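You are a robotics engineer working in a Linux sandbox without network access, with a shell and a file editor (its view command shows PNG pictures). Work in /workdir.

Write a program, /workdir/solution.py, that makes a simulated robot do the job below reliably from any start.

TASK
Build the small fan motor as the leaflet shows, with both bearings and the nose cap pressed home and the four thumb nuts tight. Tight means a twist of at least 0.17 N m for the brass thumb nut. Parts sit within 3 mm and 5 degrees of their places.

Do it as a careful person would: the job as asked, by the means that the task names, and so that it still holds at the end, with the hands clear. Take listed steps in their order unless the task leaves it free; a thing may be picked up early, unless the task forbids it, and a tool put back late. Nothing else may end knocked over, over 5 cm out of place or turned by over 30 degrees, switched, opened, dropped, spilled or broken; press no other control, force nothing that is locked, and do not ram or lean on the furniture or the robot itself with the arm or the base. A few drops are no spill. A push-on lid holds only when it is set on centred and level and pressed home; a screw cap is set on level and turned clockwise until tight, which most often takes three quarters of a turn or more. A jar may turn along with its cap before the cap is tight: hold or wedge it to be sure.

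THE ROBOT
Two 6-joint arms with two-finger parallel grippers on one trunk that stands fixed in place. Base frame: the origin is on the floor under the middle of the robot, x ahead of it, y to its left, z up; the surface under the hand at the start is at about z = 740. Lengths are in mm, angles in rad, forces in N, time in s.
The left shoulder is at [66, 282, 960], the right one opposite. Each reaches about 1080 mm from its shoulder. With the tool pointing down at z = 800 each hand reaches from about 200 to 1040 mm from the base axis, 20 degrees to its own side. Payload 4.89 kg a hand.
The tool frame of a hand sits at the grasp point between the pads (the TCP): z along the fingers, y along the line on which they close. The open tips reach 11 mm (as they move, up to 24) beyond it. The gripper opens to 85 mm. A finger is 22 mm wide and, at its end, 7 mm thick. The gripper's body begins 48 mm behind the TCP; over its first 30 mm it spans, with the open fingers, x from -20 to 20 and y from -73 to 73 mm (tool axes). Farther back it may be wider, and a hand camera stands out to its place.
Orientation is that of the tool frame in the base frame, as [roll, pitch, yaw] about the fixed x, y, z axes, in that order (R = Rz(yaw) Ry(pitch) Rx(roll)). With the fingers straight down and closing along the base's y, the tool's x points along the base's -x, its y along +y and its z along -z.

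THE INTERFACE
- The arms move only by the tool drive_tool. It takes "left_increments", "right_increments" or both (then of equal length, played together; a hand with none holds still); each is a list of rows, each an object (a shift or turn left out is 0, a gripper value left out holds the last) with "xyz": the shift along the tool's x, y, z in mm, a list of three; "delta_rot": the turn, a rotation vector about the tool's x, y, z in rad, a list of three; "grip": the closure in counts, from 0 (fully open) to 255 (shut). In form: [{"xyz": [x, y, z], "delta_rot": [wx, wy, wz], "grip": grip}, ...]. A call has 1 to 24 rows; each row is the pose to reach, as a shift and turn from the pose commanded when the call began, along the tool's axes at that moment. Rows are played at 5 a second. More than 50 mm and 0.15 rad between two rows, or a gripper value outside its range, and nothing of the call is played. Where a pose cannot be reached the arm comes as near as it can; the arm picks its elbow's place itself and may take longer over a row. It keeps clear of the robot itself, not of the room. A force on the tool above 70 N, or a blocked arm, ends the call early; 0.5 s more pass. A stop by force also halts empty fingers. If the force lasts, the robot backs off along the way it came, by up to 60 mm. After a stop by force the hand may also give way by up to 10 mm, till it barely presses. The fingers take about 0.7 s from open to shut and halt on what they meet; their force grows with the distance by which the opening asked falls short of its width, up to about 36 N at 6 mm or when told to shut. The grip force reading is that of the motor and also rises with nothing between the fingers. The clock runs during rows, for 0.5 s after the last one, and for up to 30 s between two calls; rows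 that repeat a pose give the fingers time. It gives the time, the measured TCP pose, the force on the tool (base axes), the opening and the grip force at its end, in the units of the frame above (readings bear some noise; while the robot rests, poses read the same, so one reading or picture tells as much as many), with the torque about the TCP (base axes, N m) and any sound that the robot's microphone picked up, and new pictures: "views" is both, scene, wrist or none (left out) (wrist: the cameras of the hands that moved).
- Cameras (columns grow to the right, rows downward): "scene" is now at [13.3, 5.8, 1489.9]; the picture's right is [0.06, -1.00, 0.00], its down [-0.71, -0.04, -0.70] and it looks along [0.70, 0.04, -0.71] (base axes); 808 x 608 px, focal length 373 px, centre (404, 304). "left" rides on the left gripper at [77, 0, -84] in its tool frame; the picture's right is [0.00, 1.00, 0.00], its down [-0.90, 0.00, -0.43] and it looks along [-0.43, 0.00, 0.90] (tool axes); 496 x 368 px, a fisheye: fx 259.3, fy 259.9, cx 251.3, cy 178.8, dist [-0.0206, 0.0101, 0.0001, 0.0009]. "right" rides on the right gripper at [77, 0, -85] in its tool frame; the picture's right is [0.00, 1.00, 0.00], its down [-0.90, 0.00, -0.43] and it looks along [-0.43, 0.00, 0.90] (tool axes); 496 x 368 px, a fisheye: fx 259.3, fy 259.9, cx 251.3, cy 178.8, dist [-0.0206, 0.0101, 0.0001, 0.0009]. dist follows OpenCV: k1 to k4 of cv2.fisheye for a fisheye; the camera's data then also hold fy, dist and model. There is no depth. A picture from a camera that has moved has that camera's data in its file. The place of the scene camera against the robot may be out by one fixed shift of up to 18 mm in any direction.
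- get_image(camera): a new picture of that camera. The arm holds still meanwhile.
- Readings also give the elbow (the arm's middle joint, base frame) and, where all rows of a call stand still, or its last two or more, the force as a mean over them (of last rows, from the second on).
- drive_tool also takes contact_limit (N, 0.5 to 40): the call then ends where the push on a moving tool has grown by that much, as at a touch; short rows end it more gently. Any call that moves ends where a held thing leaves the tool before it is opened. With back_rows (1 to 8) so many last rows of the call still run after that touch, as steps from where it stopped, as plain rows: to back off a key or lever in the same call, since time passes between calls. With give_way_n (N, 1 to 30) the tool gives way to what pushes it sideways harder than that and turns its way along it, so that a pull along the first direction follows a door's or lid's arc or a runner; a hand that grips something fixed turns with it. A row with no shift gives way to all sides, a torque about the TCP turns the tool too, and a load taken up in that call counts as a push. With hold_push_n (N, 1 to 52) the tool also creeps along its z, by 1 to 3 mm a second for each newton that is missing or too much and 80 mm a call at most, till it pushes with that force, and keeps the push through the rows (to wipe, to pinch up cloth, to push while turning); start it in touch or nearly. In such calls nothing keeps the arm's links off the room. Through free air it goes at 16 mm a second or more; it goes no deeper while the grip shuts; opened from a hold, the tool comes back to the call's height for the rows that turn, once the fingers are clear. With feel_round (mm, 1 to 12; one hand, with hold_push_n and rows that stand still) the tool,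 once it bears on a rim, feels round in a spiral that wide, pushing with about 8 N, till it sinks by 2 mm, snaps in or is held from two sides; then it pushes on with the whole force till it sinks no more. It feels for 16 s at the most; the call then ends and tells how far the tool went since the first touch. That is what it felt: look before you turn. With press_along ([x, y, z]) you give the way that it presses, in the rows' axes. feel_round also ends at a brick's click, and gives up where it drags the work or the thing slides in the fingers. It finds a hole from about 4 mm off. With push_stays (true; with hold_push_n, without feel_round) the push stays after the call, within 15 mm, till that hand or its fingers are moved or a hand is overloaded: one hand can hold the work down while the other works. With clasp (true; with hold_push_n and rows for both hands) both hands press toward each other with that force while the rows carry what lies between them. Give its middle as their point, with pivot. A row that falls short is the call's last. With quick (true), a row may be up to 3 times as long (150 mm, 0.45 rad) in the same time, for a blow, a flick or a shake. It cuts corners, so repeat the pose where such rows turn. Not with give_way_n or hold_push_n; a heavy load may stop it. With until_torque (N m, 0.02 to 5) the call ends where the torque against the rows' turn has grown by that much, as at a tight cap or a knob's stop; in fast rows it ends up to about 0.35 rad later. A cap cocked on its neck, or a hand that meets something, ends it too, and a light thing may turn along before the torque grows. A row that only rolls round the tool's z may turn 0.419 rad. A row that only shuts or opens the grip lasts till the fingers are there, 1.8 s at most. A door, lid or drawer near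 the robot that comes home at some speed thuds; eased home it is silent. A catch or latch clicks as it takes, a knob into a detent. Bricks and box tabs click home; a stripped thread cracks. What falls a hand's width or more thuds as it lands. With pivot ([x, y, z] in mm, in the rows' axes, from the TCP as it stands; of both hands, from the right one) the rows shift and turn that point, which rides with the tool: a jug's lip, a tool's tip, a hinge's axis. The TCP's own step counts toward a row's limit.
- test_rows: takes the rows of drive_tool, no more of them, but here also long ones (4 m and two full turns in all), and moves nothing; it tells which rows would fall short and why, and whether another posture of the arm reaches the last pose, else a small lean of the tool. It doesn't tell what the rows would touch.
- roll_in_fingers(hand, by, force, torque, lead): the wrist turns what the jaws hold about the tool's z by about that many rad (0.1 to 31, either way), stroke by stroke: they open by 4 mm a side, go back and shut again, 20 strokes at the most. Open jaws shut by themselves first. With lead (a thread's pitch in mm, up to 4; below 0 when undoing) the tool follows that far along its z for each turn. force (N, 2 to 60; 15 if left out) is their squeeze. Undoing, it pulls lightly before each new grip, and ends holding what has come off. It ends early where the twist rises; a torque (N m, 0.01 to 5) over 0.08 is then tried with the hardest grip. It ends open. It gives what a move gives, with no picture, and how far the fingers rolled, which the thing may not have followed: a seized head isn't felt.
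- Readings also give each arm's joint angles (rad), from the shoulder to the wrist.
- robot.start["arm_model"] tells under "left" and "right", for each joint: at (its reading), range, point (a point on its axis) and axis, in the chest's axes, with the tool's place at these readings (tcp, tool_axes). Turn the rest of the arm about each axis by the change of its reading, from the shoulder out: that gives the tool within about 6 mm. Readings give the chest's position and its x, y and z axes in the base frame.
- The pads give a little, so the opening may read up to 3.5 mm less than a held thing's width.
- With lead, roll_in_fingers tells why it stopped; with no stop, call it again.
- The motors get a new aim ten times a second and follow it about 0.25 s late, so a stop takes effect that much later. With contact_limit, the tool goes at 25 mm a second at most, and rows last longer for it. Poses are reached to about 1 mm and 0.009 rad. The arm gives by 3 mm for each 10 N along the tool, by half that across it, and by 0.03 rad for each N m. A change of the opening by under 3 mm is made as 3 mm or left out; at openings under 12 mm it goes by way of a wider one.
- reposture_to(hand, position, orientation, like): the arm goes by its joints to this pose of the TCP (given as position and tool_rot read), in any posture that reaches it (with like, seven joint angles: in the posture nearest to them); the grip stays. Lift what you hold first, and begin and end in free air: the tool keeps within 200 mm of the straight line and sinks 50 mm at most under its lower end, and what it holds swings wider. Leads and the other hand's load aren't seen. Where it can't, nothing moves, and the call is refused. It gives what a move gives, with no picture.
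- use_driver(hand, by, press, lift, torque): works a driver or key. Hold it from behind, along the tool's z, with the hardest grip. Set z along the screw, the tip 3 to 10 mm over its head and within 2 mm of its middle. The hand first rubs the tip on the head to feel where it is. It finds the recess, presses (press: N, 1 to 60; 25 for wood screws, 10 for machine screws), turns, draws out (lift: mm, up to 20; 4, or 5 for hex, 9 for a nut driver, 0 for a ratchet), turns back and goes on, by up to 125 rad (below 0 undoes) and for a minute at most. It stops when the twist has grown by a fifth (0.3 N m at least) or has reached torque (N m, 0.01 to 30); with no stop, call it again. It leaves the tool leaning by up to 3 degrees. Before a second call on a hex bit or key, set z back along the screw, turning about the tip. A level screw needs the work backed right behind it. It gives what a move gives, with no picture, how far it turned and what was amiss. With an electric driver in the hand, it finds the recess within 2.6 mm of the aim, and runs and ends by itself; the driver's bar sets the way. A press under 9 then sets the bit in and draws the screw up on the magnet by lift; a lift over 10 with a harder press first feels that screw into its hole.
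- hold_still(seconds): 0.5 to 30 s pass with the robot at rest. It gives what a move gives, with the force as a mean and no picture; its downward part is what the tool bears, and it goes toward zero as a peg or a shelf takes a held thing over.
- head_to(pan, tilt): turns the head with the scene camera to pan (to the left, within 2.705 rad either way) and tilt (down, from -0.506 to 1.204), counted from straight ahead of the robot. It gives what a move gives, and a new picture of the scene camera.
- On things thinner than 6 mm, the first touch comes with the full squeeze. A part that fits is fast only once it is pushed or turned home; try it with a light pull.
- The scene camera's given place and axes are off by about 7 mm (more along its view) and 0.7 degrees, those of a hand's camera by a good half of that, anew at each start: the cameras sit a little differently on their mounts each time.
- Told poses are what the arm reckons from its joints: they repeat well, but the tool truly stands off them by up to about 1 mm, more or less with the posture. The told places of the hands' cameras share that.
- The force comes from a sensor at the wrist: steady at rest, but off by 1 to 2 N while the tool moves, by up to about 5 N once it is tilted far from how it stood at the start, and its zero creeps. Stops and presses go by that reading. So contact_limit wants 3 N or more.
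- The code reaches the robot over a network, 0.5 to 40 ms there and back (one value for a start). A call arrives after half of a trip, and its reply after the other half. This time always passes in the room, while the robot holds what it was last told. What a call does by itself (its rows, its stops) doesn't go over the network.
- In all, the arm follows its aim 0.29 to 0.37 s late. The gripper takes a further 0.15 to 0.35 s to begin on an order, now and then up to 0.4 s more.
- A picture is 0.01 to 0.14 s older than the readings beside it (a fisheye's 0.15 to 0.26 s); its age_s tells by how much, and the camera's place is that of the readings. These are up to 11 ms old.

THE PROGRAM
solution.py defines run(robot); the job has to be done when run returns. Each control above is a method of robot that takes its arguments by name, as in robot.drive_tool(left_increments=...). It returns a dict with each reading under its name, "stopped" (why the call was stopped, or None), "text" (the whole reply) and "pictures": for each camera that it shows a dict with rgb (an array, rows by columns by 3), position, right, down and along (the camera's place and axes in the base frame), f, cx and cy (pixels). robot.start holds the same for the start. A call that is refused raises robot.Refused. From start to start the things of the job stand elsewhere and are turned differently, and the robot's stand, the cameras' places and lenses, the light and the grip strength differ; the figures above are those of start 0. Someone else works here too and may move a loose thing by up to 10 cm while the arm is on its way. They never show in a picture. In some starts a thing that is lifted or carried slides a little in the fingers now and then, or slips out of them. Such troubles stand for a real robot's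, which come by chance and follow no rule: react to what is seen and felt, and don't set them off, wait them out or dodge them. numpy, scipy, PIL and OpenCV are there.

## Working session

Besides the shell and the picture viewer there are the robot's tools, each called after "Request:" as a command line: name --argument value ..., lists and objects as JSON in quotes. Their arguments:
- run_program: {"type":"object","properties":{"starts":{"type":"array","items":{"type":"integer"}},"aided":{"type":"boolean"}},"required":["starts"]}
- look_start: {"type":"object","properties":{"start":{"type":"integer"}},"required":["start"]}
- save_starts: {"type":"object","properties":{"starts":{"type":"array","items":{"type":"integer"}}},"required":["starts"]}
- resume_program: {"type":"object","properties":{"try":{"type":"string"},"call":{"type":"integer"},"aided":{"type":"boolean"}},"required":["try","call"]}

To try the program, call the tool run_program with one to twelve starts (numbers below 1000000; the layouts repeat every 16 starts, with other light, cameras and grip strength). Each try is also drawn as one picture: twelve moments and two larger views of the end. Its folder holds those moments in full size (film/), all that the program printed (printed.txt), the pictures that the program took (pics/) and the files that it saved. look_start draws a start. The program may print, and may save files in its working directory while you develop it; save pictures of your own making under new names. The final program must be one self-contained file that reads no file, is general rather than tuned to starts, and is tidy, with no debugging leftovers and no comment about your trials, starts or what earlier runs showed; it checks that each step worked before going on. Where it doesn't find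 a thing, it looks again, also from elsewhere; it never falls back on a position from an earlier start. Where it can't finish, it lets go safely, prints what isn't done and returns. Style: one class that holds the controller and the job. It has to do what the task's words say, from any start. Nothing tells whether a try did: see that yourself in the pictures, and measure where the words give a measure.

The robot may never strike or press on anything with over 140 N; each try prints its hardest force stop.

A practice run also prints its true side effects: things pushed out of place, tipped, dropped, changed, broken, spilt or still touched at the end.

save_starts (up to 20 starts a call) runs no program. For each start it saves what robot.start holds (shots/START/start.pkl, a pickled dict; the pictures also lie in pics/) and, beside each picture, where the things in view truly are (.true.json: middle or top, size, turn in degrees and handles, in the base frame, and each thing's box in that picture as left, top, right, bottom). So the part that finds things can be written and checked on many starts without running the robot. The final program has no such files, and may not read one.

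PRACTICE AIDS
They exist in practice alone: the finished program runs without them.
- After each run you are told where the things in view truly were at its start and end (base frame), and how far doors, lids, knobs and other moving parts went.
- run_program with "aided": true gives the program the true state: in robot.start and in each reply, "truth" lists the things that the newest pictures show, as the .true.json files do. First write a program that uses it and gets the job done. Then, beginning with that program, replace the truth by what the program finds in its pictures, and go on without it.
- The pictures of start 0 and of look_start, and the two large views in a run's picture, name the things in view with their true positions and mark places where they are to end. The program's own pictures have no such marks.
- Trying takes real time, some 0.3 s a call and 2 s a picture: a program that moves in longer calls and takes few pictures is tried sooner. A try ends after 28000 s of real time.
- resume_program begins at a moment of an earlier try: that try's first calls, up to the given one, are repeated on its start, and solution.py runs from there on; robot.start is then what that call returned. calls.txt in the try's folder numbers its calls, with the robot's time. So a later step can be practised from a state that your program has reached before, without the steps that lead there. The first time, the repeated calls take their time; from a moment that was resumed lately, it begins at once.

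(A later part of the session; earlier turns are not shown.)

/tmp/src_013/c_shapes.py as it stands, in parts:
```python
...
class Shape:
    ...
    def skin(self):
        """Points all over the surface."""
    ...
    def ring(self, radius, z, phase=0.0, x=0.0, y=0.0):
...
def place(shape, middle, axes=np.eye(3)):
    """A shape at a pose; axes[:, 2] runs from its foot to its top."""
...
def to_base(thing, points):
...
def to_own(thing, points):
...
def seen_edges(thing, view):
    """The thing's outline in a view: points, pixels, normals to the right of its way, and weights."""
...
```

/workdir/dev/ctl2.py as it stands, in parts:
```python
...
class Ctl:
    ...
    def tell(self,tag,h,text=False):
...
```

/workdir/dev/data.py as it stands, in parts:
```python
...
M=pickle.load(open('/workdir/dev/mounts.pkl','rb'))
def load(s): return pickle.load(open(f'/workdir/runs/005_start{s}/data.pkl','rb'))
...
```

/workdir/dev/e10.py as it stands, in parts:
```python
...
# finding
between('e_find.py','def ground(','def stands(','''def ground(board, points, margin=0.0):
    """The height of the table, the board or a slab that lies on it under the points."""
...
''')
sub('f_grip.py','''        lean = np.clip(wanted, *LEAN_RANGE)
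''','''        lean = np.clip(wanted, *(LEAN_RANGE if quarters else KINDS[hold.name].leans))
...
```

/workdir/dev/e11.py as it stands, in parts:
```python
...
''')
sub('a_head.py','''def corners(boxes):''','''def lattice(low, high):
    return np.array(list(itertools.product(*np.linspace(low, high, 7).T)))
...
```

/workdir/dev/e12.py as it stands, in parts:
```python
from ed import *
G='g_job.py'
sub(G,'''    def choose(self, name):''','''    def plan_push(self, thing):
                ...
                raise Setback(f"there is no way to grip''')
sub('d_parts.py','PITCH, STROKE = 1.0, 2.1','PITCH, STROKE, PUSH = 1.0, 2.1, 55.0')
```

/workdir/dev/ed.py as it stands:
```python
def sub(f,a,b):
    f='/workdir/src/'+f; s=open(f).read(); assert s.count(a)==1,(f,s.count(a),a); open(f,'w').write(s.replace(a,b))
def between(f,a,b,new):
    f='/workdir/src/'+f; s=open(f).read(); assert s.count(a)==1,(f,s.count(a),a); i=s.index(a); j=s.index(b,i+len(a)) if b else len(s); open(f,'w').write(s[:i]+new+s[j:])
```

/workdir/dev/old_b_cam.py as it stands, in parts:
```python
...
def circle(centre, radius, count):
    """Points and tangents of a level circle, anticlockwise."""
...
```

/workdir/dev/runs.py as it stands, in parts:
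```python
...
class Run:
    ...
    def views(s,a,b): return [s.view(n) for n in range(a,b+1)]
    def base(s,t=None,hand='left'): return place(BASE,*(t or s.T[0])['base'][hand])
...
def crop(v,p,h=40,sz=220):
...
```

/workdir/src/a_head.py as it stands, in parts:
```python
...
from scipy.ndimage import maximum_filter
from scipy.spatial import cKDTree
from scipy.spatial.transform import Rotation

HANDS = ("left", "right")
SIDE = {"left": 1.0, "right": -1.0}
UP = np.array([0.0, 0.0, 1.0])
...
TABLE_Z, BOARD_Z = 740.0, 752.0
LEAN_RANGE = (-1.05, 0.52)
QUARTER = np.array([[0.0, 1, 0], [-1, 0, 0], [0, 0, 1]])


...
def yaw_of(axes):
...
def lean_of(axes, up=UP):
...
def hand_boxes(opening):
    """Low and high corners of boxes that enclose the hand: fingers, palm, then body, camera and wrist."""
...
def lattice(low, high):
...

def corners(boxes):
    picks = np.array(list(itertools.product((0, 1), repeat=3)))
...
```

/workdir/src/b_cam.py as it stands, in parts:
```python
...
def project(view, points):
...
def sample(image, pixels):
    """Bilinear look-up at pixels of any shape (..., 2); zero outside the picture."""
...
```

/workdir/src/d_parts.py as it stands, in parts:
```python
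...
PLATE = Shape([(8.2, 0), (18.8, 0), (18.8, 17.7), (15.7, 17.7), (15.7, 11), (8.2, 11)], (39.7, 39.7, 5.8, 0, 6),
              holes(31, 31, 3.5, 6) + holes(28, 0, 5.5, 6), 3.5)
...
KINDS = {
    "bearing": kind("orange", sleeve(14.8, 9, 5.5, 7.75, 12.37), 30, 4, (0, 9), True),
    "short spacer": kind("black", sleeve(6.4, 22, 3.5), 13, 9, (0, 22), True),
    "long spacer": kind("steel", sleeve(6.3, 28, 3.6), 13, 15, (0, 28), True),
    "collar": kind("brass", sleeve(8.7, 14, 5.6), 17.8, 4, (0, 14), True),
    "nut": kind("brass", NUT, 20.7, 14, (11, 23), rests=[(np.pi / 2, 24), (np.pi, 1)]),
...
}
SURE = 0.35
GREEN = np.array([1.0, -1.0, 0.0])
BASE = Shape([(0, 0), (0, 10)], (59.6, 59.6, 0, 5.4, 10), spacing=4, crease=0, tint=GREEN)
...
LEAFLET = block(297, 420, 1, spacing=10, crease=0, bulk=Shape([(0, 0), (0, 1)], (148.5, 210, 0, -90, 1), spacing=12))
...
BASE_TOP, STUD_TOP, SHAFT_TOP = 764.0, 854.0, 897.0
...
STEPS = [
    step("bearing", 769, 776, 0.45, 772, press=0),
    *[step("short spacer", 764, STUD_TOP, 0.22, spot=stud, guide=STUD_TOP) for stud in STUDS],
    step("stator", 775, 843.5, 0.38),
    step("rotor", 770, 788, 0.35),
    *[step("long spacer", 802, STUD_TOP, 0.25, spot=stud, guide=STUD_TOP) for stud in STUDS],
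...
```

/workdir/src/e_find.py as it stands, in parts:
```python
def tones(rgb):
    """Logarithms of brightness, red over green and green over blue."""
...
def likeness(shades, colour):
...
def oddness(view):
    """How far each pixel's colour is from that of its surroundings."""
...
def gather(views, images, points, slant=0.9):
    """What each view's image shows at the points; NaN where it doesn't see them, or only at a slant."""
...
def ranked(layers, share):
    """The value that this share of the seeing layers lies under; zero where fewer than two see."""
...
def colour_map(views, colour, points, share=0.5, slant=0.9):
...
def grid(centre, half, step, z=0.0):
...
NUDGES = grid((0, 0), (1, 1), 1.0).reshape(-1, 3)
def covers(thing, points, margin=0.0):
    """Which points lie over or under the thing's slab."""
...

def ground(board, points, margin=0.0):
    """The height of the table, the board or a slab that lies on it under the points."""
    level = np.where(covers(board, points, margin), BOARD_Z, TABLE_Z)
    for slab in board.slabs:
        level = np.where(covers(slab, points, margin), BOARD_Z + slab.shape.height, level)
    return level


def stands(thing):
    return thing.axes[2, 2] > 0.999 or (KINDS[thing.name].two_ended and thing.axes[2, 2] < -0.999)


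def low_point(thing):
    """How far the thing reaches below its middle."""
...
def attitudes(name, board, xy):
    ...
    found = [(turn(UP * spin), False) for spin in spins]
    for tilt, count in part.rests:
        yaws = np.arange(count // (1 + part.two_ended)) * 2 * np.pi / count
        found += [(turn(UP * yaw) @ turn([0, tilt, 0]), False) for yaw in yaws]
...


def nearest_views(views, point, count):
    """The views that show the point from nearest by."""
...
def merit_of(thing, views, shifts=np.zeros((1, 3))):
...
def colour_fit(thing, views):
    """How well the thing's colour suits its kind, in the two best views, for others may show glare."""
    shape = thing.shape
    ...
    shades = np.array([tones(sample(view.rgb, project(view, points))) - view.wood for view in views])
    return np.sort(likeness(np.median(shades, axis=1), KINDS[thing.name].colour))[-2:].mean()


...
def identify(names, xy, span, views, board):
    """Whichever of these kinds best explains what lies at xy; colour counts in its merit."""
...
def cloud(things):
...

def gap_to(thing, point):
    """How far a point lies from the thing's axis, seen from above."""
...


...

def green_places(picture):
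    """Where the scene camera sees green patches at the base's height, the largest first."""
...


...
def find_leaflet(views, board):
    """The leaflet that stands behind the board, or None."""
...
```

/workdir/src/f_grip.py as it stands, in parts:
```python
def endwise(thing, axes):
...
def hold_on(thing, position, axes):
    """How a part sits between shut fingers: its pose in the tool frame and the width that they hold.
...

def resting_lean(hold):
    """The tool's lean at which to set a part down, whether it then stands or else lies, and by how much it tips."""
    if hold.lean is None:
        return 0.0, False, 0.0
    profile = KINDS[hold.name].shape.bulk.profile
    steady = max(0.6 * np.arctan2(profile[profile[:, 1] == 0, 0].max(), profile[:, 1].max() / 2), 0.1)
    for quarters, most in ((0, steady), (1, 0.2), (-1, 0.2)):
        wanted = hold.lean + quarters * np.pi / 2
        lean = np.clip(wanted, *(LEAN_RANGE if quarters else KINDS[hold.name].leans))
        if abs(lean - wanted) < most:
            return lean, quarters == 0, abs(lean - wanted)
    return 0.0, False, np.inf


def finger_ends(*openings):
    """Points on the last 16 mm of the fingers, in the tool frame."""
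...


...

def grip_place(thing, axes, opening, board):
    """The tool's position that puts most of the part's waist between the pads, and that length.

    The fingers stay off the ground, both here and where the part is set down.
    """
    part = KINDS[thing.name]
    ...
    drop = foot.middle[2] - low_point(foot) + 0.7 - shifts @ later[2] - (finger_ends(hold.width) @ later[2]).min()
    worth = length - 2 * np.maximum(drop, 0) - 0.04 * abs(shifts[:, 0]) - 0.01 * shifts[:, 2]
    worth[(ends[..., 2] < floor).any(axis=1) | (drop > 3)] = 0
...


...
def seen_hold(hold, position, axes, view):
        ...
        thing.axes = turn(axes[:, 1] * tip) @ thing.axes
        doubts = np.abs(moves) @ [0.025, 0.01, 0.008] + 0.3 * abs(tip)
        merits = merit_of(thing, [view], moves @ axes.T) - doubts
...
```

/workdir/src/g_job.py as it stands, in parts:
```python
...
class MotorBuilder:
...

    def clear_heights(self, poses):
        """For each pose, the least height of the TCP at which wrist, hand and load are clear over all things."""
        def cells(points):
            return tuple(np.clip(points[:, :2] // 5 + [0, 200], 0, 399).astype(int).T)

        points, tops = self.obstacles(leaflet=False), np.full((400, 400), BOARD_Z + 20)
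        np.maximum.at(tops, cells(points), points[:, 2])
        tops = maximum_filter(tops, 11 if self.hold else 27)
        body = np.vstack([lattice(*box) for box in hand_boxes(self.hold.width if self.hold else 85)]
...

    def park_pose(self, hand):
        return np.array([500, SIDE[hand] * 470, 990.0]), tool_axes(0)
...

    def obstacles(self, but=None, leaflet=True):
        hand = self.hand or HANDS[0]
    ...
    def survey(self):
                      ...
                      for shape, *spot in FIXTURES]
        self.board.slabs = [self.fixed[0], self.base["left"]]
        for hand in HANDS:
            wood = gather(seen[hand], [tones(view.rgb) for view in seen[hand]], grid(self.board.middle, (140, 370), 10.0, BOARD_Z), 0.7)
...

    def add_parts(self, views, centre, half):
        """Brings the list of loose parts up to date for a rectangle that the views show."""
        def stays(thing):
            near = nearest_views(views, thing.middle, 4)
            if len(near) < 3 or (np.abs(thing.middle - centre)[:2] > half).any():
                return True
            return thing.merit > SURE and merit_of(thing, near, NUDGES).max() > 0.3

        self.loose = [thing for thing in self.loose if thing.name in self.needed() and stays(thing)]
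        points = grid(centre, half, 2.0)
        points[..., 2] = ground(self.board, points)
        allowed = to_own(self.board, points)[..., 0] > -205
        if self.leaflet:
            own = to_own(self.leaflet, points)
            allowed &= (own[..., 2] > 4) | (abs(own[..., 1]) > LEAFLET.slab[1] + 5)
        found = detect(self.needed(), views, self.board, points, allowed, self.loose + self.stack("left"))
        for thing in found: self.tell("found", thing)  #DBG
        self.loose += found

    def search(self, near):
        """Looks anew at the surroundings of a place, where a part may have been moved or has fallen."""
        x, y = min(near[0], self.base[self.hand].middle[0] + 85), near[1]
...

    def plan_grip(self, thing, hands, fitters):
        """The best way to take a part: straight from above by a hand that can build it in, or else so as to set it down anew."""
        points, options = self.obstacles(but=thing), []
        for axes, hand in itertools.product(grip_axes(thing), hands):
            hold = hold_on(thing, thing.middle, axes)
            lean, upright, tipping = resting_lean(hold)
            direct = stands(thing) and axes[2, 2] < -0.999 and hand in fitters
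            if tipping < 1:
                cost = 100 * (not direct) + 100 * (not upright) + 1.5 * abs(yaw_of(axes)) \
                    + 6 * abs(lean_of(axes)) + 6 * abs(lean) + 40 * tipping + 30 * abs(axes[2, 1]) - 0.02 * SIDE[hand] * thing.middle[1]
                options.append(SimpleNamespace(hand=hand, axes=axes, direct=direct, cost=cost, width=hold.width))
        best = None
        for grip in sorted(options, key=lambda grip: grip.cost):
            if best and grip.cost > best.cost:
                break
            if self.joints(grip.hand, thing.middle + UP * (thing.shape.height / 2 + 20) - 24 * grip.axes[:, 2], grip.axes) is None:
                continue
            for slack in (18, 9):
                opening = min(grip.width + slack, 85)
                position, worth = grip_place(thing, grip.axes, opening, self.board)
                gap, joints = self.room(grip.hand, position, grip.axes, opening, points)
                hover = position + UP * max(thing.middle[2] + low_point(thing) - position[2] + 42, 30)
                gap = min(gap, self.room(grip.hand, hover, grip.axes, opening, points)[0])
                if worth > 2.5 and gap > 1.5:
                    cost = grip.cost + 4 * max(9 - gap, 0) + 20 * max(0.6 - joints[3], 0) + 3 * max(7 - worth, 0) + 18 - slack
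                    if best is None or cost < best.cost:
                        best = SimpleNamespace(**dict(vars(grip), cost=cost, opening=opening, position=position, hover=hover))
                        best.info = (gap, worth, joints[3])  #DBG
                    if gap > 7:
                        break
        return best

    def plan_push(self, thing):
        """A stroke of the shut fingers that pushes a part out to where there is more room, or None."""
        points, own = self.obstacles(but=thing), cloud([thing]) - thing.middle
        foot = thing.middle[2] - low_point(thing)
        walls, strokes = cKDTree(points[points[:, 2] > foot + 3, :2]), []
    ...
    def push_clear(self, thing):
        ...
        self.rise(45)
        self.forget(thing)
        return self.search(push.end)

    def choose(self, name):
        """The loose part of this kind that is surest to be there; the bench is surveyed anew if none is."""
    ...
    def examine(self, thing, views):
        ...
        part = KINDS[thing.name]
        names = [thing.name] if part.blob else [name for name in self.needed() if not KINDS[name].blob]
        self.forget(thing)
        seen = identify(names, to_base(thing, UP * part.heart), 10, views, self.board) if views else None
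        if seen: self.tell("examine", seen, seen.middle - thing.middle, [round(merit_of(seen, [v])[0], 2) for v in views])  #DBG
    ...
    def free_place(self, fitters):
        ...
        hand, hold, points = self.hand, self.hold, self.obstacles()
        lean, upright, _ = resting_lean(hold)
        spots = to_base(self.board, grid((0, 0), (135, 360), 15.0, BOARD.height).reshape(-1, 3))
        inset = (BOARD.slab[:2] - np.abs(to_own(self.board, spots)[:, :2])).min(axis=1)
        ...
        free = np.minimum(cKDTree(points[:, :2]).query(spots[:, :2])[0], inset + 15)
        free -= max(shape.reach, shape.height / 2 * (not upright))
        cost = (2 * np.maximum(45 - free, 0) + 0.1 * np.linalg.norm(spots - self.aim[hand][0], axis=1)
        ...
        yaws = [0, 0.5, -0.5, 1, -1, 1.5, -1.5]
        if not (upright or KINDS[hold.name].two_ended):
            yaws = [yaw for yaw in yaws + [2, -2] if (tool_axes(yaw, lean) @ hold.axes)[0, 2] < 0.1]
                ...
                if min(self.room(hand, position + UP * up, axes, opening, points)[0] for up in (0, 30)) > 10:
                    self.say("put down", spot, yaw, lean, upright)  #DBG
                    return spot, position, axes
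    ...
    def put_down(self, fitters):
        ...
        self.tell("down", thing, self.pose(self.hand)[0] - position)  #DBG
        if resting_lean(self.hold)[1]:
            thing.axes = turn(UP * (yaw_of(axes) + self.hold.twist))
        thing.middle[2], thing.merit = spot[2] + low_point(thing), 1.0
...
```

```bash
cd /workdir; cp -r src /tmp/src_014; cd dev; python3 - <<'E'
from ed import *
# ground with explicit tops
between('e_find.py','def ground(','def stands(','''def ground(board, points, margin=0.0):
    """The height under the points: that of the table, the board or one of the slabs that lie on it."""
    level = np.where(covers(board, points, margin), BOARD_Z, TABLE_Z)
    for slab, top in board.slabs:
        level = np.where(covers(slab, points, margin), np.maximum(level, top), level)
    return level


''')
sub('e_find.py','''    for tilt, count in part.rests:
''','''    for tilt, count in part.rests + [(0.35, 8), (np.pi - 0.35, 8)] * (not part.blob):
''')
between('e_find.py','def gap_to(','def green_places(','''def overlaps(thing, point, level, radius):
    """Whether what the thing has above that level lies in the way of a body of this radius at the point."""
    shape = thing.shape.bulk
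    half = max(shape.height - shape.reach, 0) / 2
    along = np.clip((point - thing.middle) @ thing.axes[:, 2], -half, half)
    girth = (np.linalg.norm((point - thing.middle - along * thing.axes[:, 2])[:2]) - 2) / 0.85 - radius
    return girth < shape.reach and (to_base(thing, shape.skin[np.hypot(*shape.skin.T[:2]) > girth])[:, 2] > level).any()


def detect(kinds, views, board, points, allowed, known):
    """Parts of these kinds that the views show on a 2 mm grid of ground points, clear of known things."""
    def vacant(point, radius=0.0):
        level = ground(board, point) + 1
        return not any(overlaps(thing, point, level, radius) for thing in known + found)

    def collect(names, heat, floor, cells, span, least):
        best = (heat == maximum_filter(heat, cells)) & (heat > floor) & allowed
        places = [point for point in points[best][np.argsort(-heat[best])] if vacant(point)]
        guesses = []
        for point in places[:8 if KINDS[names[0]].blob else 200]:
            near = nearest_views(views, point, 4)
            if len(near) > 1:
                guesses.append(identify(names, point, span, near, board))
        for thing in sorted(guesses, key=lambda thing: -thing.merit):
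            perched = not stands(thing) and ground(board, thing.middle, 3) > BOARD_Z
            if thing.merit > least + 0.12 * perched and vacant(thing.middle, min(thing.shape.radius, 9)):
                found.append(thing)

    found, small = [], [name for name in kinds if not KINDS[name].blob]
    for name, part in KINDS.items():
        if name in kinds and part.blob:
            height, size = part.blob
            heat = colour_map(views, part.colour, points + UP * height)
            heat = cv2.GaussianBlur(heat, (0, 0), size / 2) - 0.8 * cv2.GaussianBlur(heat, (0, 0), 1.6 * size)
            collect([name], heat * allowed, 0.08, 25, 14, 0.36)
    if small:
        heat = ranked(gather(views, [oddness(view) for view in views], points + UP * 8), 0.35)
        heat = cv2.GaussianBlur(heat, (0, 0), 1.8) - cv2.medianBlur(np.uint8(np.clip(100 * heat, 0, 255)), 25) / 100
        collect(small, heat, 0.12, 9, 9, 0.25)
    return found


''')
sub('f_grip.py','+ 0.3 * abs(tip)','+ 0.8 * abs(tip)')
sub('g_job.py','''        self.board.slabs = [self.fixed[0], self.base["left"]]
''','')
sub('g_job.py','''    def obstacles(self,''','''    def mark_slabs(self, but=None):
        """Lists the flat tops on which a part may have come to rest: the wooden block, the base and the front plate."""
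        plates = [thing for thing in self.loose + self.stack("left")[5:] if thing.name == "plate" and thing is not but]
        self.board.slabs = [(self.fixed[0], BOARD_Z + self.fixed[0].shape.height), (self.base["left"], BASE_TOP)] + \\
            [(plate, to_base(plate, UP * (PLATE.slab[4] + 0.7))[2]) for plate in plates if stands(plate)]

    def obstacles(self,''')
between('g_job.py','    def add_parts(','    def search(','''    def add_parts(self, views, centre, half):
        """Brings the list of loose parts up to date for a rectangle that the views show."""
        listed, self.loose = sorted(self.loose, key=lambda thing: -thing.merit), []
        for thing in listed:
            near = nearest_views(views, thing.middle, 4)
            unseen = len(near) < 3 or (np.abs(thing.middle - centre)[:2] > half).any()
            wanted = thing.name in self.lacking() and thing.merit > SURE
            if (unseen and thing.name in self.needed()) or (wanted and merit_of(thing, near, NUDGES).max() > 0.3):
                self.loose.append(thing)
        self.mark_slabs()
        points = grid(centre, half, 2.0)
        points[..., 2] = ground(self.board, points)
        allowed = to_own(self.board, points)[..., 0] > -205
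        if self.leaflet:
            own = to_own(self.leaflet, points)
            allowed &= (own[..., 2] > 4) | (abs(own[..., 1]) > LEAFLET.slab[1] + 5)
        found = detect(self.lacking(CERTAIN), views, self.board, points, allowed, self.loose + self.stack("left"))
        for thing in found: self.tell("found", thing)  #DBG
        self.loose += found

''')
sub('g_job.py','''        names = [thing.name] if part.blob else [name for name in self.needed() if not KINDS[name].blob]
        self.forget(thing)
''','''        self.forget(thing)
        self.mark_slabs()
        names = {thing.name} | {name for name in self.lacking(CERTAIN) if not (part.blob or KINDS[name].blob)}
''')
sub('g_job.py','''        points, options = self.obstacles(but=thing), []
''','''        points, options = self.obstacles(but=thing), []
        self.mark_slabs(but=thing)
''')
sub('d_parts.py','SURE = 0.35\n','SURE, CERTAIN = 0.35, 0.5\n')
E
sed -i 's/^        if s.T: s.board.slabs=.*/        if s.T: s.fixed=[place(sh,to_base(s.board,np.array([*sp,BOARD.height+sh.height\/2])),s.board.axes) for sh,*sp in FIXTURES]; s.board.slabs=[(s.fixed[0],760.),(s.base(),BASE_TOP)]/' runs.py
cat >> runs.py <<'E'
def builder(r,n=None,robot=False):
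    """A builder with the model of the bench as it was at view n of a recorded run (loose parts from the log)."""
    B=MotorBuilder.__new__(MotorBuilder); T=[t for t in r.T if n is None or t['n']<=n] or r.T[:1]
    B.base={h:r.base(T[-1],h) for h in HANDS}; B.built=STEPS[:T[-1]['built']] if n else []; B.loose=[]; B.board=r.board; B.fixed=r.fixed; B.misses=[]; B.hold=None; B.hand=None
    B.tell=lambda *a:None; B.say=lambda *a:None; B.wood=r.wood
    B.leaflet=find_leaflet(r.views(15,38),r.board)
    st=pickle.load(open('/workdir/shots/16/start.pkl','rb')); B.model=st['arm_model']; B.state=dict(st); B.aim={h:B.pose(h) for h in HANDS}
    for t in T if n else []:
        if t['tag'] in('found','examine','down','at part'):
            B.loose=[o for o in B.loose if np.linalg.norm((o.middle-t['middle'])[:2])>12]
            if t['tag']!='at part':
                th=r.thing(t); th.merit=t.get('merit',None) or merit_in_log(r,t); B.loose.append(th)
    return B
def merit_in_log(r,t):
    import re
    if not hasattr(r,'M'):
        L=[l for l in open(f'/workdir/runs/{r.name}/log.txt') if re.search(r' tilt \d+ m ',l)]
        r.M={id(x):float(re.search(r' tilt \d+ m ([-\d.]+)',l)[1]) for x,l in zip(r.T,L)}
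    return r.M[id(t)]
def show(T):
    for t in sorted(T,key=lambda t:(t.name,-t.merit)): print('   ',t.name,t.middle.round(1),'tilt %.0f'%np.degrees(np.arccos(np.clip(t.axes[2,2],-1,1))),'m %.2f'%t.merit)
E
cat > w3.py <<'E'
from runs import *
r=Run('014_start35'); B=builder(r,104); old=list(B.loose); print(B.lacking(CERTAIN)); t0=time.time()
V=r.views(105,108); B.add_parts(V,np.array([637,-7,945.]),(140,140)); show([t for t in B.loose if not any(t is o for o in old)]); print(time.time()-t0)
th=place(KINDS['long spacer'].shape,[638,-26,778]); th.name='long spacer'
for v in V+r.views(109,110):
    rings=[th.shape.ring(0.72*th.shape.radius,z*th.shape.height)[0] for z in (0.55,0.7,0.85)]; P=to_base(th,np.vstack(rings))
    sh=np.median(tones(sample(v.rgb,project(v,P)))-v.wood,axis=0); print(v.n,sh,likeness(sh,'steel'),merit_of(th,[v],NUDGES).max())
r=Run('014_start47'); B=builder(r,119); old=list(B.loose); print(B.lacking(CERTAIN)); t0=time.time()
V=r.views(120,123); B.add_parts(V,np.array([667,-290,822.]),(140,140)); show([t for t in B.loose if not any(t is o for o in old)]); print(time.time()-t0)
th=place(KINDS['long spacer'].shape,[650,-308,772]); th.name='long spacer'
for v in V:
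    rings=[th.shape.ring(0.72*th.shape.radius,z*th.shape.height)[0] for z in (0.55,0.7,0.85)]; P=to_base(th,np.vstack(rings))
    sh=np.median(tones(sample(v.rgb,project(v,P)))-v.wood,axis=0); print(v.n,sh,likeness(sh,'steel'),merit_of(th,[v],NUDGES).max())
r=Run('014_start39'); B=builder(r,152); B.mark_slabs()
for V in (nearest_views(r.views(15,38),np.array([887,-222,755.]),4),r.views(153,155)):
    show([identify([n],np.array([887,-222,755.]),10,V,B.board) for n in ('nut','collar')])
E
python3 w3.py
```

```text
Traceback (most recent call last):
  File "/workdir/dev/w3.py", line 2, in <module>
    r=Run('014_start35'); B=builder(r,104); old=list(B.loose); print(B.lacking(CERTAIN)); t0=time.time()
                            ~~~~~~~^^^^^^^
  File "/workdir/dev/runs.py", line 33, in builder
    st=pickle.load(open('/workdir/shots/16/start.pkl','rb')); B.model=st['arm_model']; B.state=dict(st); B.aim={h:B.pose(h) for h in HANDS}
                   ~~~~^^^^^^^^^^^^^^^^^^^^^^^^^^^^^^^^^^^^
FileNotFoundError: [Errno 2] No such file or directory: '/workdir/shots/16/start.pkl'
```

```bash
cd /workdir/dev; ls ../shots | head -30 | tr '\n' ' '; grep -n "pkl" v5.py mock.py data.py | head; sed -i 's#shots/16/start.pkl#shots/0/start.pkl#' runs.py; ls ../shots/0; python3 w3.py
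```

```text
0 1 10 11 12 13 14 15 2 3 4 5 6 7 8 9 mock.py:8:D={**pickle.load(open('/workdir/dev/D0.pkl','rb')),**pickle.load(open('/workdir/dev/D1.pkl','rb'))}
mock.py:10:PIC=pickle.load(open('/workdir/runs/012_start6/views.pkl','rb'))['pic']; PIC['rgb']=cv2.imdecode(PIC['rgb'],1)
data.py:5:M=pickle.load(open('/workdir/dev/mounts.pkl','rb'))
data.py:6:def load(s): return pickle.load(open(f'/workdir/runs/005_start{s}/data.pkl','rb'))
pics
start.pkl
Counter({'long spacer': 1})
    long spacer [639.4 -26.2 778. ] tilt 0 m 0.60
1.4211289882659912
105 [-0.54 -0.12  0.  ] 0.57403404 0.49765741078346387
106 [-0.64 -0.12 -0.08] 1.0 0.48898940203852354
107 [-0.33 -0.2  -0.23] 1.0 0.4494384309250358
108 [-0.18 -0.14 -0.26] 1.0 0.33423768302740436
109 [-0.54 -0.06  0.05] 0.11782846 0.4829957576773177
110 [-0.5  -0.08 -0.11] 1.0 0.539611235621686
Counter({'long spacer': 1})
    long spacer [ 646.2 -306.7  772.8] tilt 18 m 0.43
2.09609317779541
120 [-0.25 -0.08 -0.19] 1.0 0.45881710915647184
121 [-0.14 -0.13 -0.2 ] 1.0 0.48653996731057547
122 [-0.2  -0.12 -0.21] 1.0 0.3691855590579174
123 [-0.02 -0.11 -0.21] 1.0 0.37846495531243873
    collar [ 889.1 -223.   750.5] tilt 148 m 0.47
    nut [ 886.7 -222.3  755.1] tilt 159 m 0.60
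    collar [ 889.2 -222.4  749.2] tilt 158 m 0.47
    nut [ 887.2 -221.8  754.8] tilt 160 m 0.67
```

```bash
cd /workdir/dev; python3 - <<'E'
from ed import *
sub('e_find.py','''in the two best views, for others''','''in the better half of the views, for others''')
sub('e_find.py','''KINDS[thing.name].colour))[-2:].mean()''','''KINDS[thing.name].colour))[len(views) // 2:].mean()''')
between('g_job.py','    def clear_heights(','    def park_pose(','''    def height_map(self, margin):
        """The height of the highest thing within the margin of each cell of the bench."""
        points, tops = self.obstacles(leaflet=False), np.full((400, 400), BOARD_Z)
        np.maximum.at(tops, cells(points), points[:, 2])
        return maximum_filter(tops, 2 * int(margin / CELL) + 1)

    def clear_heights(self, poses):
        """For each pose, the least height of the TCP at which wrist, hand and load are clear over all things."""
        tops = np.maximum(self.height_map(25 if self.hold else 65), BOARD_Z + 20)
        body = np.vstack([lattice(*box) for box in hand_boxes(self.hold.width if self.hold else 85)])
        if self.hold:
            body = np.vstack([body, cloud([carried(self.hold, np.zeros(3), np.eye(3))])])
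        heights = []
        for position, axes in poses:
            wrist = self.wrist(self.hand, self.joints(self.hand, position, axes))[:, None] + lattice([-50] * 3, [50] * 3)
            points = np.vstack([position + body @ axes.T, *wrist])
            heights.append(position[2] + (tops[cells(points)] - points[:, 2]).max() + 12)
        return np.array(heights)

    def detour(self, start, end):
        """Way points over the board that lead the held part round other things rather than over them."""
        tops = self.height_map(KINDS[self.hold.name].shape.bulk.reach + 10)
        toll = 1 + 6 * (tops > BOARD_Z) + 12 * (tops > BOARD_Z + 20)
        nodes = grid(self.board.middle[:2] - [35, 0], (125, 375), 25.0, (start[2] + end[2]) / 2).reshape(-1, 3)
        nodes = np.vstack([start, end, nodes[abs(nodes[:, 1] - (start[1] + end[1]) / 2) < abs(start[1] - end[1]) / 2 + 110]])
        legs = (nodes - nodes[:, None])[..., :2]
        lines = nodes[:, None, None, :2] + legs[:, :, None] * np.linspace(0.01, 0.99, 40)[:, None]
        _, before = dijkstra(np.linalg.norm(legs, axis=2) * toll[cells(lines)].mean(axis=2) + 30, indices=1, return_predecessors=True)
        path = [before[0]]
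        while path[-1] != 1:
            path.append(before[path[-1]])
        return nodes[path[:-1]]

    def fly(self, position, axes, **options):
        """Takes the working hand to a pose. It turns well before the leaflet, and carries slowly and low."""
        hand, (start, frame) = self.hand, self.aim[self.hand]
        front = [self.base[hand].middle[0] + (115 if self.hold else 80), np.inf, np.inf]
        first, last = np.minimum(start, front), np.minimum(position, front)
        vias = self.detour(first, last) if self.hold else []
        legs = [(first, frame), *((via, axes) for via in vias), (last, axes), (position, axes)]
        poses = [self.eased(hand, *pose) for pose in [(start, frame)] + self.route(hand, legs, 24 if self.hold else 42)]
        needs = maximum_filter(self.clear_heights(poses), 3)
        needs[[0, -1]] = np.maximum(needs[[0, -1]], [start[2], position[2]])
        way = np.cumsum([0] + [np.linalg.norm((b - a)[:2]) for (a, _), (b, _) in itertools.pairwise(poses)])
        heights = np.maximum((needs - 3 * abs(way - way[:, None])).max(axis=1), min(start[2], position[2]))
        vias = [self.eased(hand, np.r_[point[:2], height], turned) for (point, turned), height in zip(poses, heights)]
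        self.say("fly", heights.round()[::max(len(heights) // 6, 1)], len(heights), [leg[0][:2].round() for leg in legs]) if self.hold else None  #DBG
        self.move(*vias, (position, axes), pace=30 if self.hold else 48, **options)

''')
sub('a_head.py','from scipy.spatial import cKDTree\n','from scipy.sparse.csgraph import dijkstra\nfrom scipy.spatial import cKDTree\n')
sub('a_head.py','LEAN_RANGE = (-1.05, 0.52)\n','LEAN_RANGE = (-1.05, 0.52)\nCELL = 5.0\n')
sub('a_head.py','def corners(boxes):','''def cells(points):
    """Indices of the points in a map of the bench."""
    return tuple(np.moveaxis(np.clip(points[..., :2] // CELL + [0, 200], 0, 399).astype(int), -1, 0))


def corners(boxes):''')
E
cat > w4.py <<'E'
from runs import *
for run,n,name,P,V in (('014_start35',104,'long spacer',[639,-26,778],(109,110)),('014_start47',119,'long spacer',[646,-307,772],(120,123)),('014_start39',152,'nut',[887,-222,755],(153,155))):
    r=Run(run); B=builder(r,n); B.loose=[t for t in B.loose if np.linalg.norm(t.middle-P)>15]; B.mark_slabs()
    th=identify([name],np.array(P,float),10,r.views(*V),B.board); B.loose.append(th); show([th])
    g=B.plan_grip(th,HANDS,HANDS); print(g and (g.hand,g.direct,g.position,yaw_of(g.axes),lean_of(g.axes),g.opening,g.info,g.cost))
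# detours
ims=[]
for run,n in (('014_start35',43),('014_start47',43),('014_start32',43),('014_start46',43)):
    r=Run(run); B=builder(r,n); B.hand='left'; B.built=STEPS[:1]
    tops=B.height_map(0); im=cv2.applyColorMap(np.uint8(np.clip((tops-752)*4,0,255)),cv2.COLORMAP_BONE); im=cv2.resize(im,None,fx=3,fy=3,interpolation=0)
    px=lambda p:(int((p[1]/5+200)*3),int(p[0]/5*3))
    left=list(B.loose); ts=[]
    for st in STEPS[1:]:
        c=[t for t in left if t.name==st.name and t.merit>.4]
        if not c: continue
        th=c[0]; left=[t for t in left if t is not th]; B.loose=left; B.hold=SimpleNamespace(name=th.name)
        end=B.seat('left',st,900).middle; t0=time.time(); v=B.detour(np.minimum(th.middle,[B.base['left'].middle[0]+115,1e9,1e9]),end); ts.append(time.time()-t0)
        cv2.polylines(im,[np.array([px(p) for p in [th.middle,*v,end]])],False,{'stator':(0,0,255),'plate':(255,0,255),'fan':(255,100,0),'rotor':(0,255,255)}.get(th.name,(0,255,0)),1)
        B.built=B.built+[st]
    print(max(ts)); x=int(B.base['left'].middle[0]/5*3); ims.append(im[x-140:x+130,270:930])
cv2.imwrite('/tmp/a.png',np.vstack([np.hstack(ims[:2]),np.hstack(ims[2:])]))
E
python3 w4.py
```

```text
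    long spacer [638.5 -26.2 778. ] tilt 0 m 0.58
('right', np.False_, array([638.47, -30.32, 791.19]), np.float64(1.5707963267948963), np.float64(0.5200000000000001), 31, (np.float64(3.8541885986498947), np.float64(25.014780820457535), np.float64(1.7470438166771312)), np.float64(128.65496191580257))
    long spacer [ 650.4 -306.5  772.7] tilt 0 m 0.58
('right', True, array([ 650.4 , -306.54,  797.68]), np.float64(1.0471975511965976), np.float64(-0.0), 31, (np.float64(8.680860405406223), np.float64(12.249780820457538), np.float64(1.850503330012946)), np.float64(-3.283351423272208))
    nut [ 887.2 -221.8  754.8] tilt 160 m 0.67
None
0.1226956844329834
0.1326580047607422
0.10199642181396484
0.10585212707519531
```

View /tmp/a.png

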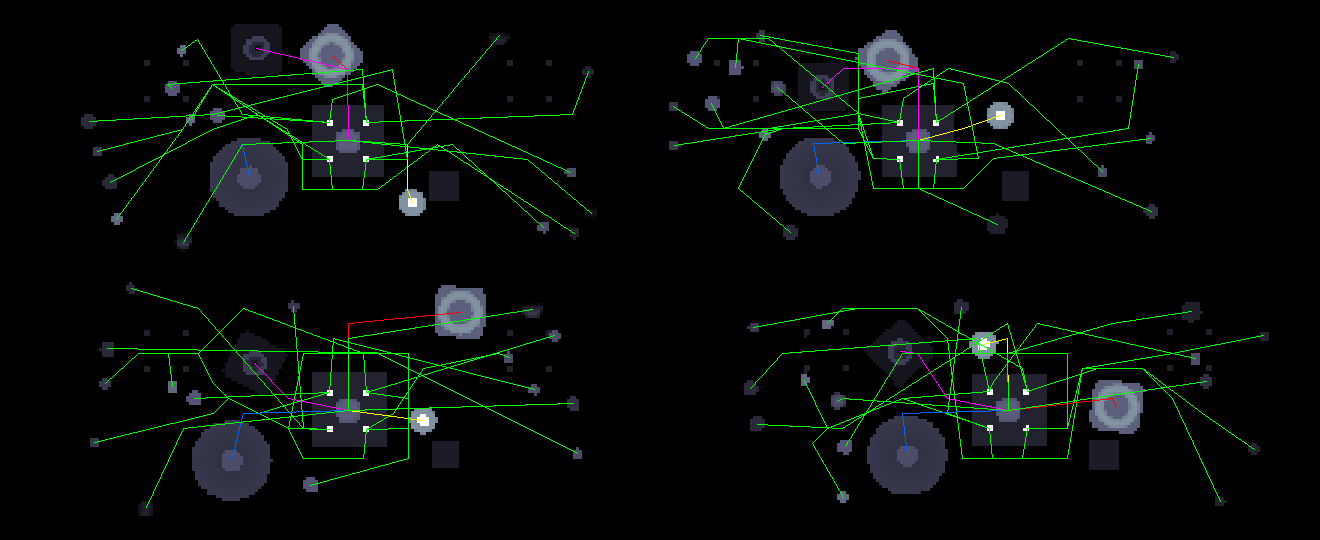

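```bash
cd /workdir/dev; python3 - <<'E'
from ed import *
sub('g_job.py','(115 if self.hold else 80)','80')
sub('g_job.py','12 * (tops > BOARD_Z + 20)','12 * (tops > BOARD_Z + 13)')
E
cat > w5.py <<'E'
from runs import *
r=Run('014_start39'); B=builder(r,152); P=[887,-222,755]; B.loose=[t for t in B.loose if np.linalg.norm(t.middle-P)>15]; B.mark_slabs()
th=identify(['nut'],np.array(P,float),10,r.views(153,155),B.board); B.loose.append(th); print(th.middle,th.axes[:,2],'leaflet own',to_own(B.leaflet,th.middle),B.leaflet.axes[:,2], 'min gap',to_own(B.leaflet,cloud([th]))[:,2].min())
pts=B.obstacles(but=th)
for axes in grip_axes(th):
    hold=hold_on(th,th.middle,axes); rl=resting_lean(hold)
    op=hold.width+9; pos,worth=grip_place(th,axes,op,B.board)
    print('%.2f %.2f y_z %.2f end %d'%(yaw_of(axes),lean_of(axes),axes[2,1],endwise(th,axes)),np.round(rl,2),'worth %.1f'%worth,pos-th.middle,'gap %.1f'%B.room('right',pos,axes,op,pts)[0],'%.1f'%hand_gap(pts,pos,axes,op)) if abs(axes[2,1])<0.1 else 0
p=B.plan_push(th); print(p and (p.hand,p.start,p.end,yaw_of(p.axes),lean_of(p.axes)))
V=r.views(153,155); ims=[]
for v in V:
    im=crop(v,P,50,400); c=project(v,np.array(P,float))
    for t,col in ((th,(0,255,0)),(B.leaflet,(0,0,255))):
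        for q in seen_edges(t,v)[1]: cv2.circle(im,tuple(((q-c)*4+200).astype(int).tolist()),1,col,-1)
    ims.append(im)
cv2.imwrite('/tmp/a.png',np.hstack(ims))
E
python3 w5.py
```

```text
[ 887.22 -221.82  754.79] [ 0.34 -0.09 -0.94] leaflet own [-141.12 -160.51   17.76] [-0.92  0.21  0.32] min gap 2.7543943803720294
-0.27 -0.00 y_z 0.00 end 0 [ 0.  0. inf] worth 12.2 [ 1.68 -0.47 12.57] gap 1.9 1.9
-0.27 0.26 y_z 0.00 end 0 [ 0.  0. inf] worth 12.0 [ 0.32 -0.09 12.28] gap 0.0 0.0
-0.27 0.52 y_z 0.00 end 0 [ 0.  0. inf] worth 11.9 [-1.32  0.37 12.84] gap 0.0 0.0
-0.27 -0.26 y_z 0.00 end 0 [ 0.  0. inf] worth 12.2 [ 6.07 -1.71 12.47] gap -33.6 0.0
-0.27 -0.52 y_z 0.00 end 0 [0.52 0.   0.17] worth 11.7 [ 9.4  -2.65 12.34] gap -1.0 0.0
-0.27 -0.79 y_z 0.00 end 0 [0.42 0.   0.  ] worth 12.1 [13.5  -3.81 11.7 ] gap -1.0 0.0
-0.27 -1.05 y_z 0.00 end 0 [0.16 0.   0.  ] worth 12.1 [18.41 -5.19  8.74] gap -1.0 0.0
-0.46 -0.01 y_z 0.07 end 0 [ 0.  0. inf] worth 12.2 [ 1.25 -1.6  12.53] gap 0.0 0.0
-0.46 0.25 y_z 0.07 end 0 [ 0.  0. inf] worth 11.9 [ 3.86 -2.96 13.37] gap 0.0 0.0
-0.46 0.51 y_z 0.07 end 0 [ 0.  0. inf] worth 11.9 [-0.4  -0.85 13.55] gap 0.0 0.0
-0.46 -0.27 y_z 0.07 end 0 [ 0.  0. inf] worth 12.1 [ 2.72 -2.38 13.19] gap -27.0 0.0
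-0.46 -0.53 y_z 0.07 end 0 [0.52 0.   0.17] worth 10.6 [ 7.46 -4.76 13.43] gap -1.0 0.0
-0.46 -0.80 y_z 0.07 end 0 [0.42 0.   0.  ] worth 11.7 [11.29 -6.61 12.65] gap -1.0 0.0
-0.46 -1.06 y_z 0.07 end 0 [0.16 0.   0.  ] worth 12.1 [16.9  -9.09  8.6 ] gap -1.0 0.0
-0.09 -0.01 y_z -0.07 end 0 [ 0.  0. inf] worth 12.2 [ 1.9   0.71 12.53] gap 0.2 0.2
-0.09 0.25 y_z -0.07 end 0 [ 0.  0. inf] worth 11.9 [ 4.84  0.51 13.37] gap 0.0 0.0
-0.09 0.51 y_z -0.07 end 0 [ 0.  0. inf] worth 11.9 [ 0.1   0.94 13.55] gap 0.0 0.0
-0.09 -0.27 y_z -0.07 end 0 [ 0.  0. inf] worth 12.1 [ 3.56  0.61 13.19] gap -1.0 0.0
-0.09 -0.53 y_z -0.07 end 0 [0.52 0.   0.17] worth 10.6 [ 8.85  0.16 13.43] gap -1.0 0.0
-0.09 -0.80 y_z -0.07 end 0 [0.42 0.   0.  ] worth 11.7 [13.08 -0.26 12.65] gap -1.0 0.0
-0.09 -1.06 y_z -0.07 end 0 [0.16 0.   0.  ] worth 12.1 [19.16 -1.07  8.6 ] gap -1.0 0.0
('right', array([ 888.02, -199.52,  766.31]), array([ 873.79, -252.64,  766.31]), np.float64(-0.37499999999999994), np.float64(-0.0))
```

View /tmp/a.png

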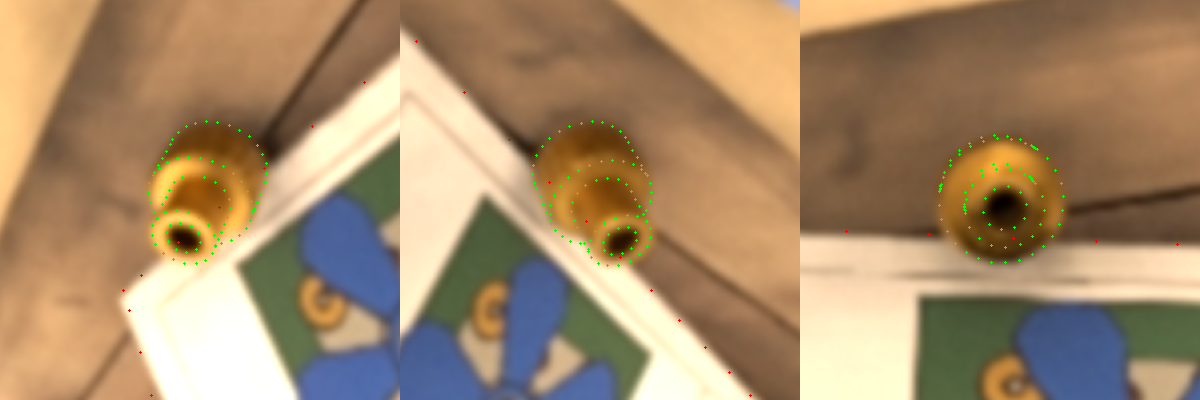

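```bash
cd /workdir/dev; python3 - <<'E'
from ed import *
between('f_grip.py','def resting_lean(','def finger_ends(','''def resting_lean(hold):
    """The tool's lean at which to set a part down, its quarter turns from upright then, and by how much it tips."""
    if hold.lean is None:
        return 0.0, 1, 0.0
    profile = KINDS[hold.name].shape.bulk.profile
    steady = max(0.6 * np.arctan2(profile[profile[:, 1] == 0, 0].max(), profile[:, 1].max() / 2), 0.1)
    for quarters in (0, 1, -1) + (() if KINDS[hold.name].blob else (2, -2)):
        wanted = hold.lean + quarters * np.pi / 2
        lean = np.clip(wanted, *(LEAN_RANGE if quarters else KINDS[hold.name].leans))
        if abs(lean - wanted) < (0.2 if quarters else steady):
            return lean, abs(quarters), abs(lean - wanted)
    return 0.0, 2, np.inf


''')
sub('f_grip.py','''def grip_place(thing, axes, opening, board):
    """The tool's position that puts most of the part's waist between the pads, and that length.

    The fingers stay off the ground, both here and where the part is set down.
''','''def grip_place(thing, axes, opening, aside, board):
    """The tool's position that puts most of the part's waist between the pads, and that length.

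    The fingers keep aside of the part's middle as asked, and off the ground both here and where it is set down.
''')
sub('f_grip.py','0.04 * abs(shifts[:, 0]) -','0.15 * abs(shifts[:, 0] - aside) -')
between('g_job.py','    def plan_grip(','    def plan_push(','''    def plan_grip(self, thing, hands, fitters):
        """The best way to take a part: from above by a hand that can build it in, or else so as to set it down anew."""
        points, options, best = self.obstacles(but=thing), [], None
        self.mark_slabs(but=thing)
        for axes, hand in itertools.product(grip_axes(thing), hands):
            hold = hold_on(thing, thing.middle, axes)
            lean, quarters, tipping = resting_lean(hold)
            direct = stands(thing) and axes[2, 2] < -0.999 and hand in fitters
            cost = (100 * (quarters + (not direct)) + 40 * tipping + 6 * (abs(lean_of(axes)) + abs(lean))
                    + 1.5 * abs(yaw_of(axes)) + 30 * abs(axes[2, 1]) - 0.02 * SIDE[hand] * thing.middle[1])
            if tipping < 1:
                options.append(SimpleNamespace(hand=hand, axes=axes, direct=direct, cost=cost, width=hold.width))
        for grip in sorted(options, key=lambda grip: grip.cost):
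            if best and grip.cost > best.cost:
                break
            over = thing.middle + UP * (thing.shape.height / 2 + 20) - 24 * grip.axes[:, 2]
            if self.joints(grip.hand, over, grip.axes) is None:
                continue
            for slack, aside in itertools.product((18, 9), (0, 4.5, -4.5)):
                opening = min(grip.width + slack, 85)
                position, worth = grip_place(thing, grip.axes, opening, aside, self.board)
                hover = position + UP * max(thing.middle[2] + low_point(thing) - position[2] + 42, 30)
                gap, joints = self.room(grip.hand, position, grip.axes, opening, points)
                gap = min(gap, self.room(grip.hand, hover, grip.axes, opening, points)[0])
                if worth < 2.5 or gap < 1.5:
                    continue
                cost = (grip.cost + 4 * max(9 - gap, 0) + 20 * max(0.6 - joints[3], 0) + 3 * max(7 - worth, 0)
                        + 18 - slack + 3 * abs(aside))
                if best is None or cost < best.cost:
                    best = SimpleNamespace(**dict(vars(grip), cost=cost, opening=opening, position=position, hover=hover))
                    best.info = (gap, worth, joints[3], aside)  #DBG
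                if gap > 7 and not aside:
                    break
        return best

''')
sub('g_job.py','''        lean, upright, _ = resting_lean(hold)
''','''        lean, quarters, _ = resting_lean(hold)
''')
sub('g_job.py','shape.height / 2 * (not upright))','shape.height / 2 * (quarters == 1))')
sub('g_job.py','if not (upright or KINDS[hold.name].two_ended):','if quarters == 1 and not KINDS[hold.name].two_ended:')
sub('g_job.py','spot, yaw, lean, upright)','spot, yaw, lean, quarters)')
sub('g_job.py','''        if resting_lean(self.hold)[1]:
''','''        if resting_lean(self.hold)[1] == 0:
''')
E
grep -n "upright\|resting_lean" ../src/*.py | cut -c1-140; python3 w4.py; cat v5.py | head -40
```

```text
../src/f_grip.py:10:    lean is that of the tool that has the part upright (None if it is held by its ends), twist the part's yaw then.
../src/f_grip.py:33:def resting_lean(hold):
../src/f_grip.py:34:    """The tool's lean at which to set a part down, its quarter turns from upright then, and by how much it tips."""
../src/f_grip.py:90:    later = tool_axes(0, resting_lean(hold)[0])
../src/g_job.py:376:            lean, quarters, tipping = resting_lean(hold)
../src/g_job.py:551:        lean, quarters, _ = resting_lean(hold)
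../src/g_job.py:577:        """Sets the held part on the board, upright if it can be."""
../src/g_job.py:585:        if resting_lean(self.hold)[1] == 0:
../src/g_job.py:595:        """The tool's pose that has the held part upright at its place, with its foot at that height."""
../src/g_job.py:798:        raise DeadEnd(setback or f"the {step.name} could not be set upright")
    long spacer [638.5 -26.2 778. ] tilt 0 m 0.58
('right', True, array([638.47, -30.72, 802.98]), np.float64(1.5707963267948963), np.float64(-0.0), 31, (np.float64(3.7509383182736764), np.float64(12.249780820457538), np.float64(1.5285678270025103), 4.5), np.float64(36.327963331752905))
    long spacer [ 650.4 -306.5  772.7] tilt 0 m 0.58
('right', True, array([ 650.4 , -306.54,  797.68]), np.float64(1.0471975511965976), np.float64(-0.0), 31, (np.float64(8.680860405406223), np.float64(12.249780820457538), np.float64(1.850503330012946), 0), np.float64(-3.283351423272208))
    nut [ 887.2 -221.8  754.8] tilt 160 m 0.67
('right', False, array([ 881.69, -220.25,  768.36]), np.float64(-0.27483132388245807), np.float64(-0.0), 38.7, (np.float64(8.093579234616334), np.float64(9.905630693139203), np.float64(0.8957504861149496), 0), np.float64(301.7419278945575))
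0.11776518821716309
0.09819149971008301
0.09633374214172363
0.09756827354431152
from t15 import *
def cases(seed,count):
    rng=np.random.default_rng(seed)
    while count:
        s=STARTS[rng.integers(12)]; B=builder(s); B.loose=[t for t in B.loose if t.merit>0.45]
        k=rng.choice([0,1,2,3,4,7,8,9,10,12,13,14,15,16,17,19]); st=STEPS[k]
        for done in STEPS[:k+1]:
            c=[t for t in B.loose if t.name==done.name]
            if c: B.forget(c[0])
        B.built=STEPS[:k]
        rot=[t for t in B.loose if t.name=='rotor']
        mode='rotor' if rot and rng.random()<0.5 else 'base'
        for _ in range(50):
            ax=turn(UP*rng.uniform(0,6.28))@(turn([0,np.pi/2,0]) if rng.random()<(0.1 if st.name=='bearing' else 0.75) else np.eye(3))
            p=rot[0].middle+rng.uniform(-55,55,3) if mode=='rotor' else B.base['left'].middle+rng.uniform(-95,95,3)
            t=place(KINDS[st.name].shape,p,ax); t.name=st.name; t.merit=.7
            g=ground(B.board,cloud([t])); t.middle[2]=ground(B.board,t.middle)+low_point(t)
            if g.max()>ground(B.board,t.middle): continue
            P=B.obstacles(); P=P[P[:,2]>ground(B.board,t.middle)+1]
            if cKDTree(P[:,:2]).query(cloud([t])[:,:2])[0].min()>1.5: break
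        else: continue
        count-=1; B.loose.append(t); yield s,k,mode,B,t
if __name__=='__main__':
    res={}
    for s,k,mode,B,t in cases(int(sys.argv[1]),45):
        t0=time.time(); g=B.plan_grip(t,HANDS,HANDS)
        if mode=='base' and ground(B.board,t.middle)>755: mode='onbase'
        res.setdefault(mode,[]).append(g is not None)
        if g is None:
            push=B.plan_push(t) if hasattr(B,'plan_push') else None
            print(s,k,t.name,mode,(t.middle-B.base['left'].middle).round(),t.axes[:,2].round(1),round(time.time()-t0,1),push and (push.hand,(push.end-push.start).round(),round(yaw_of(push.axes),1),round(lean_of(push.axes),1)),flush=True)
    print({k:(sum(v),len(v)) for k,v in res.items()})
```

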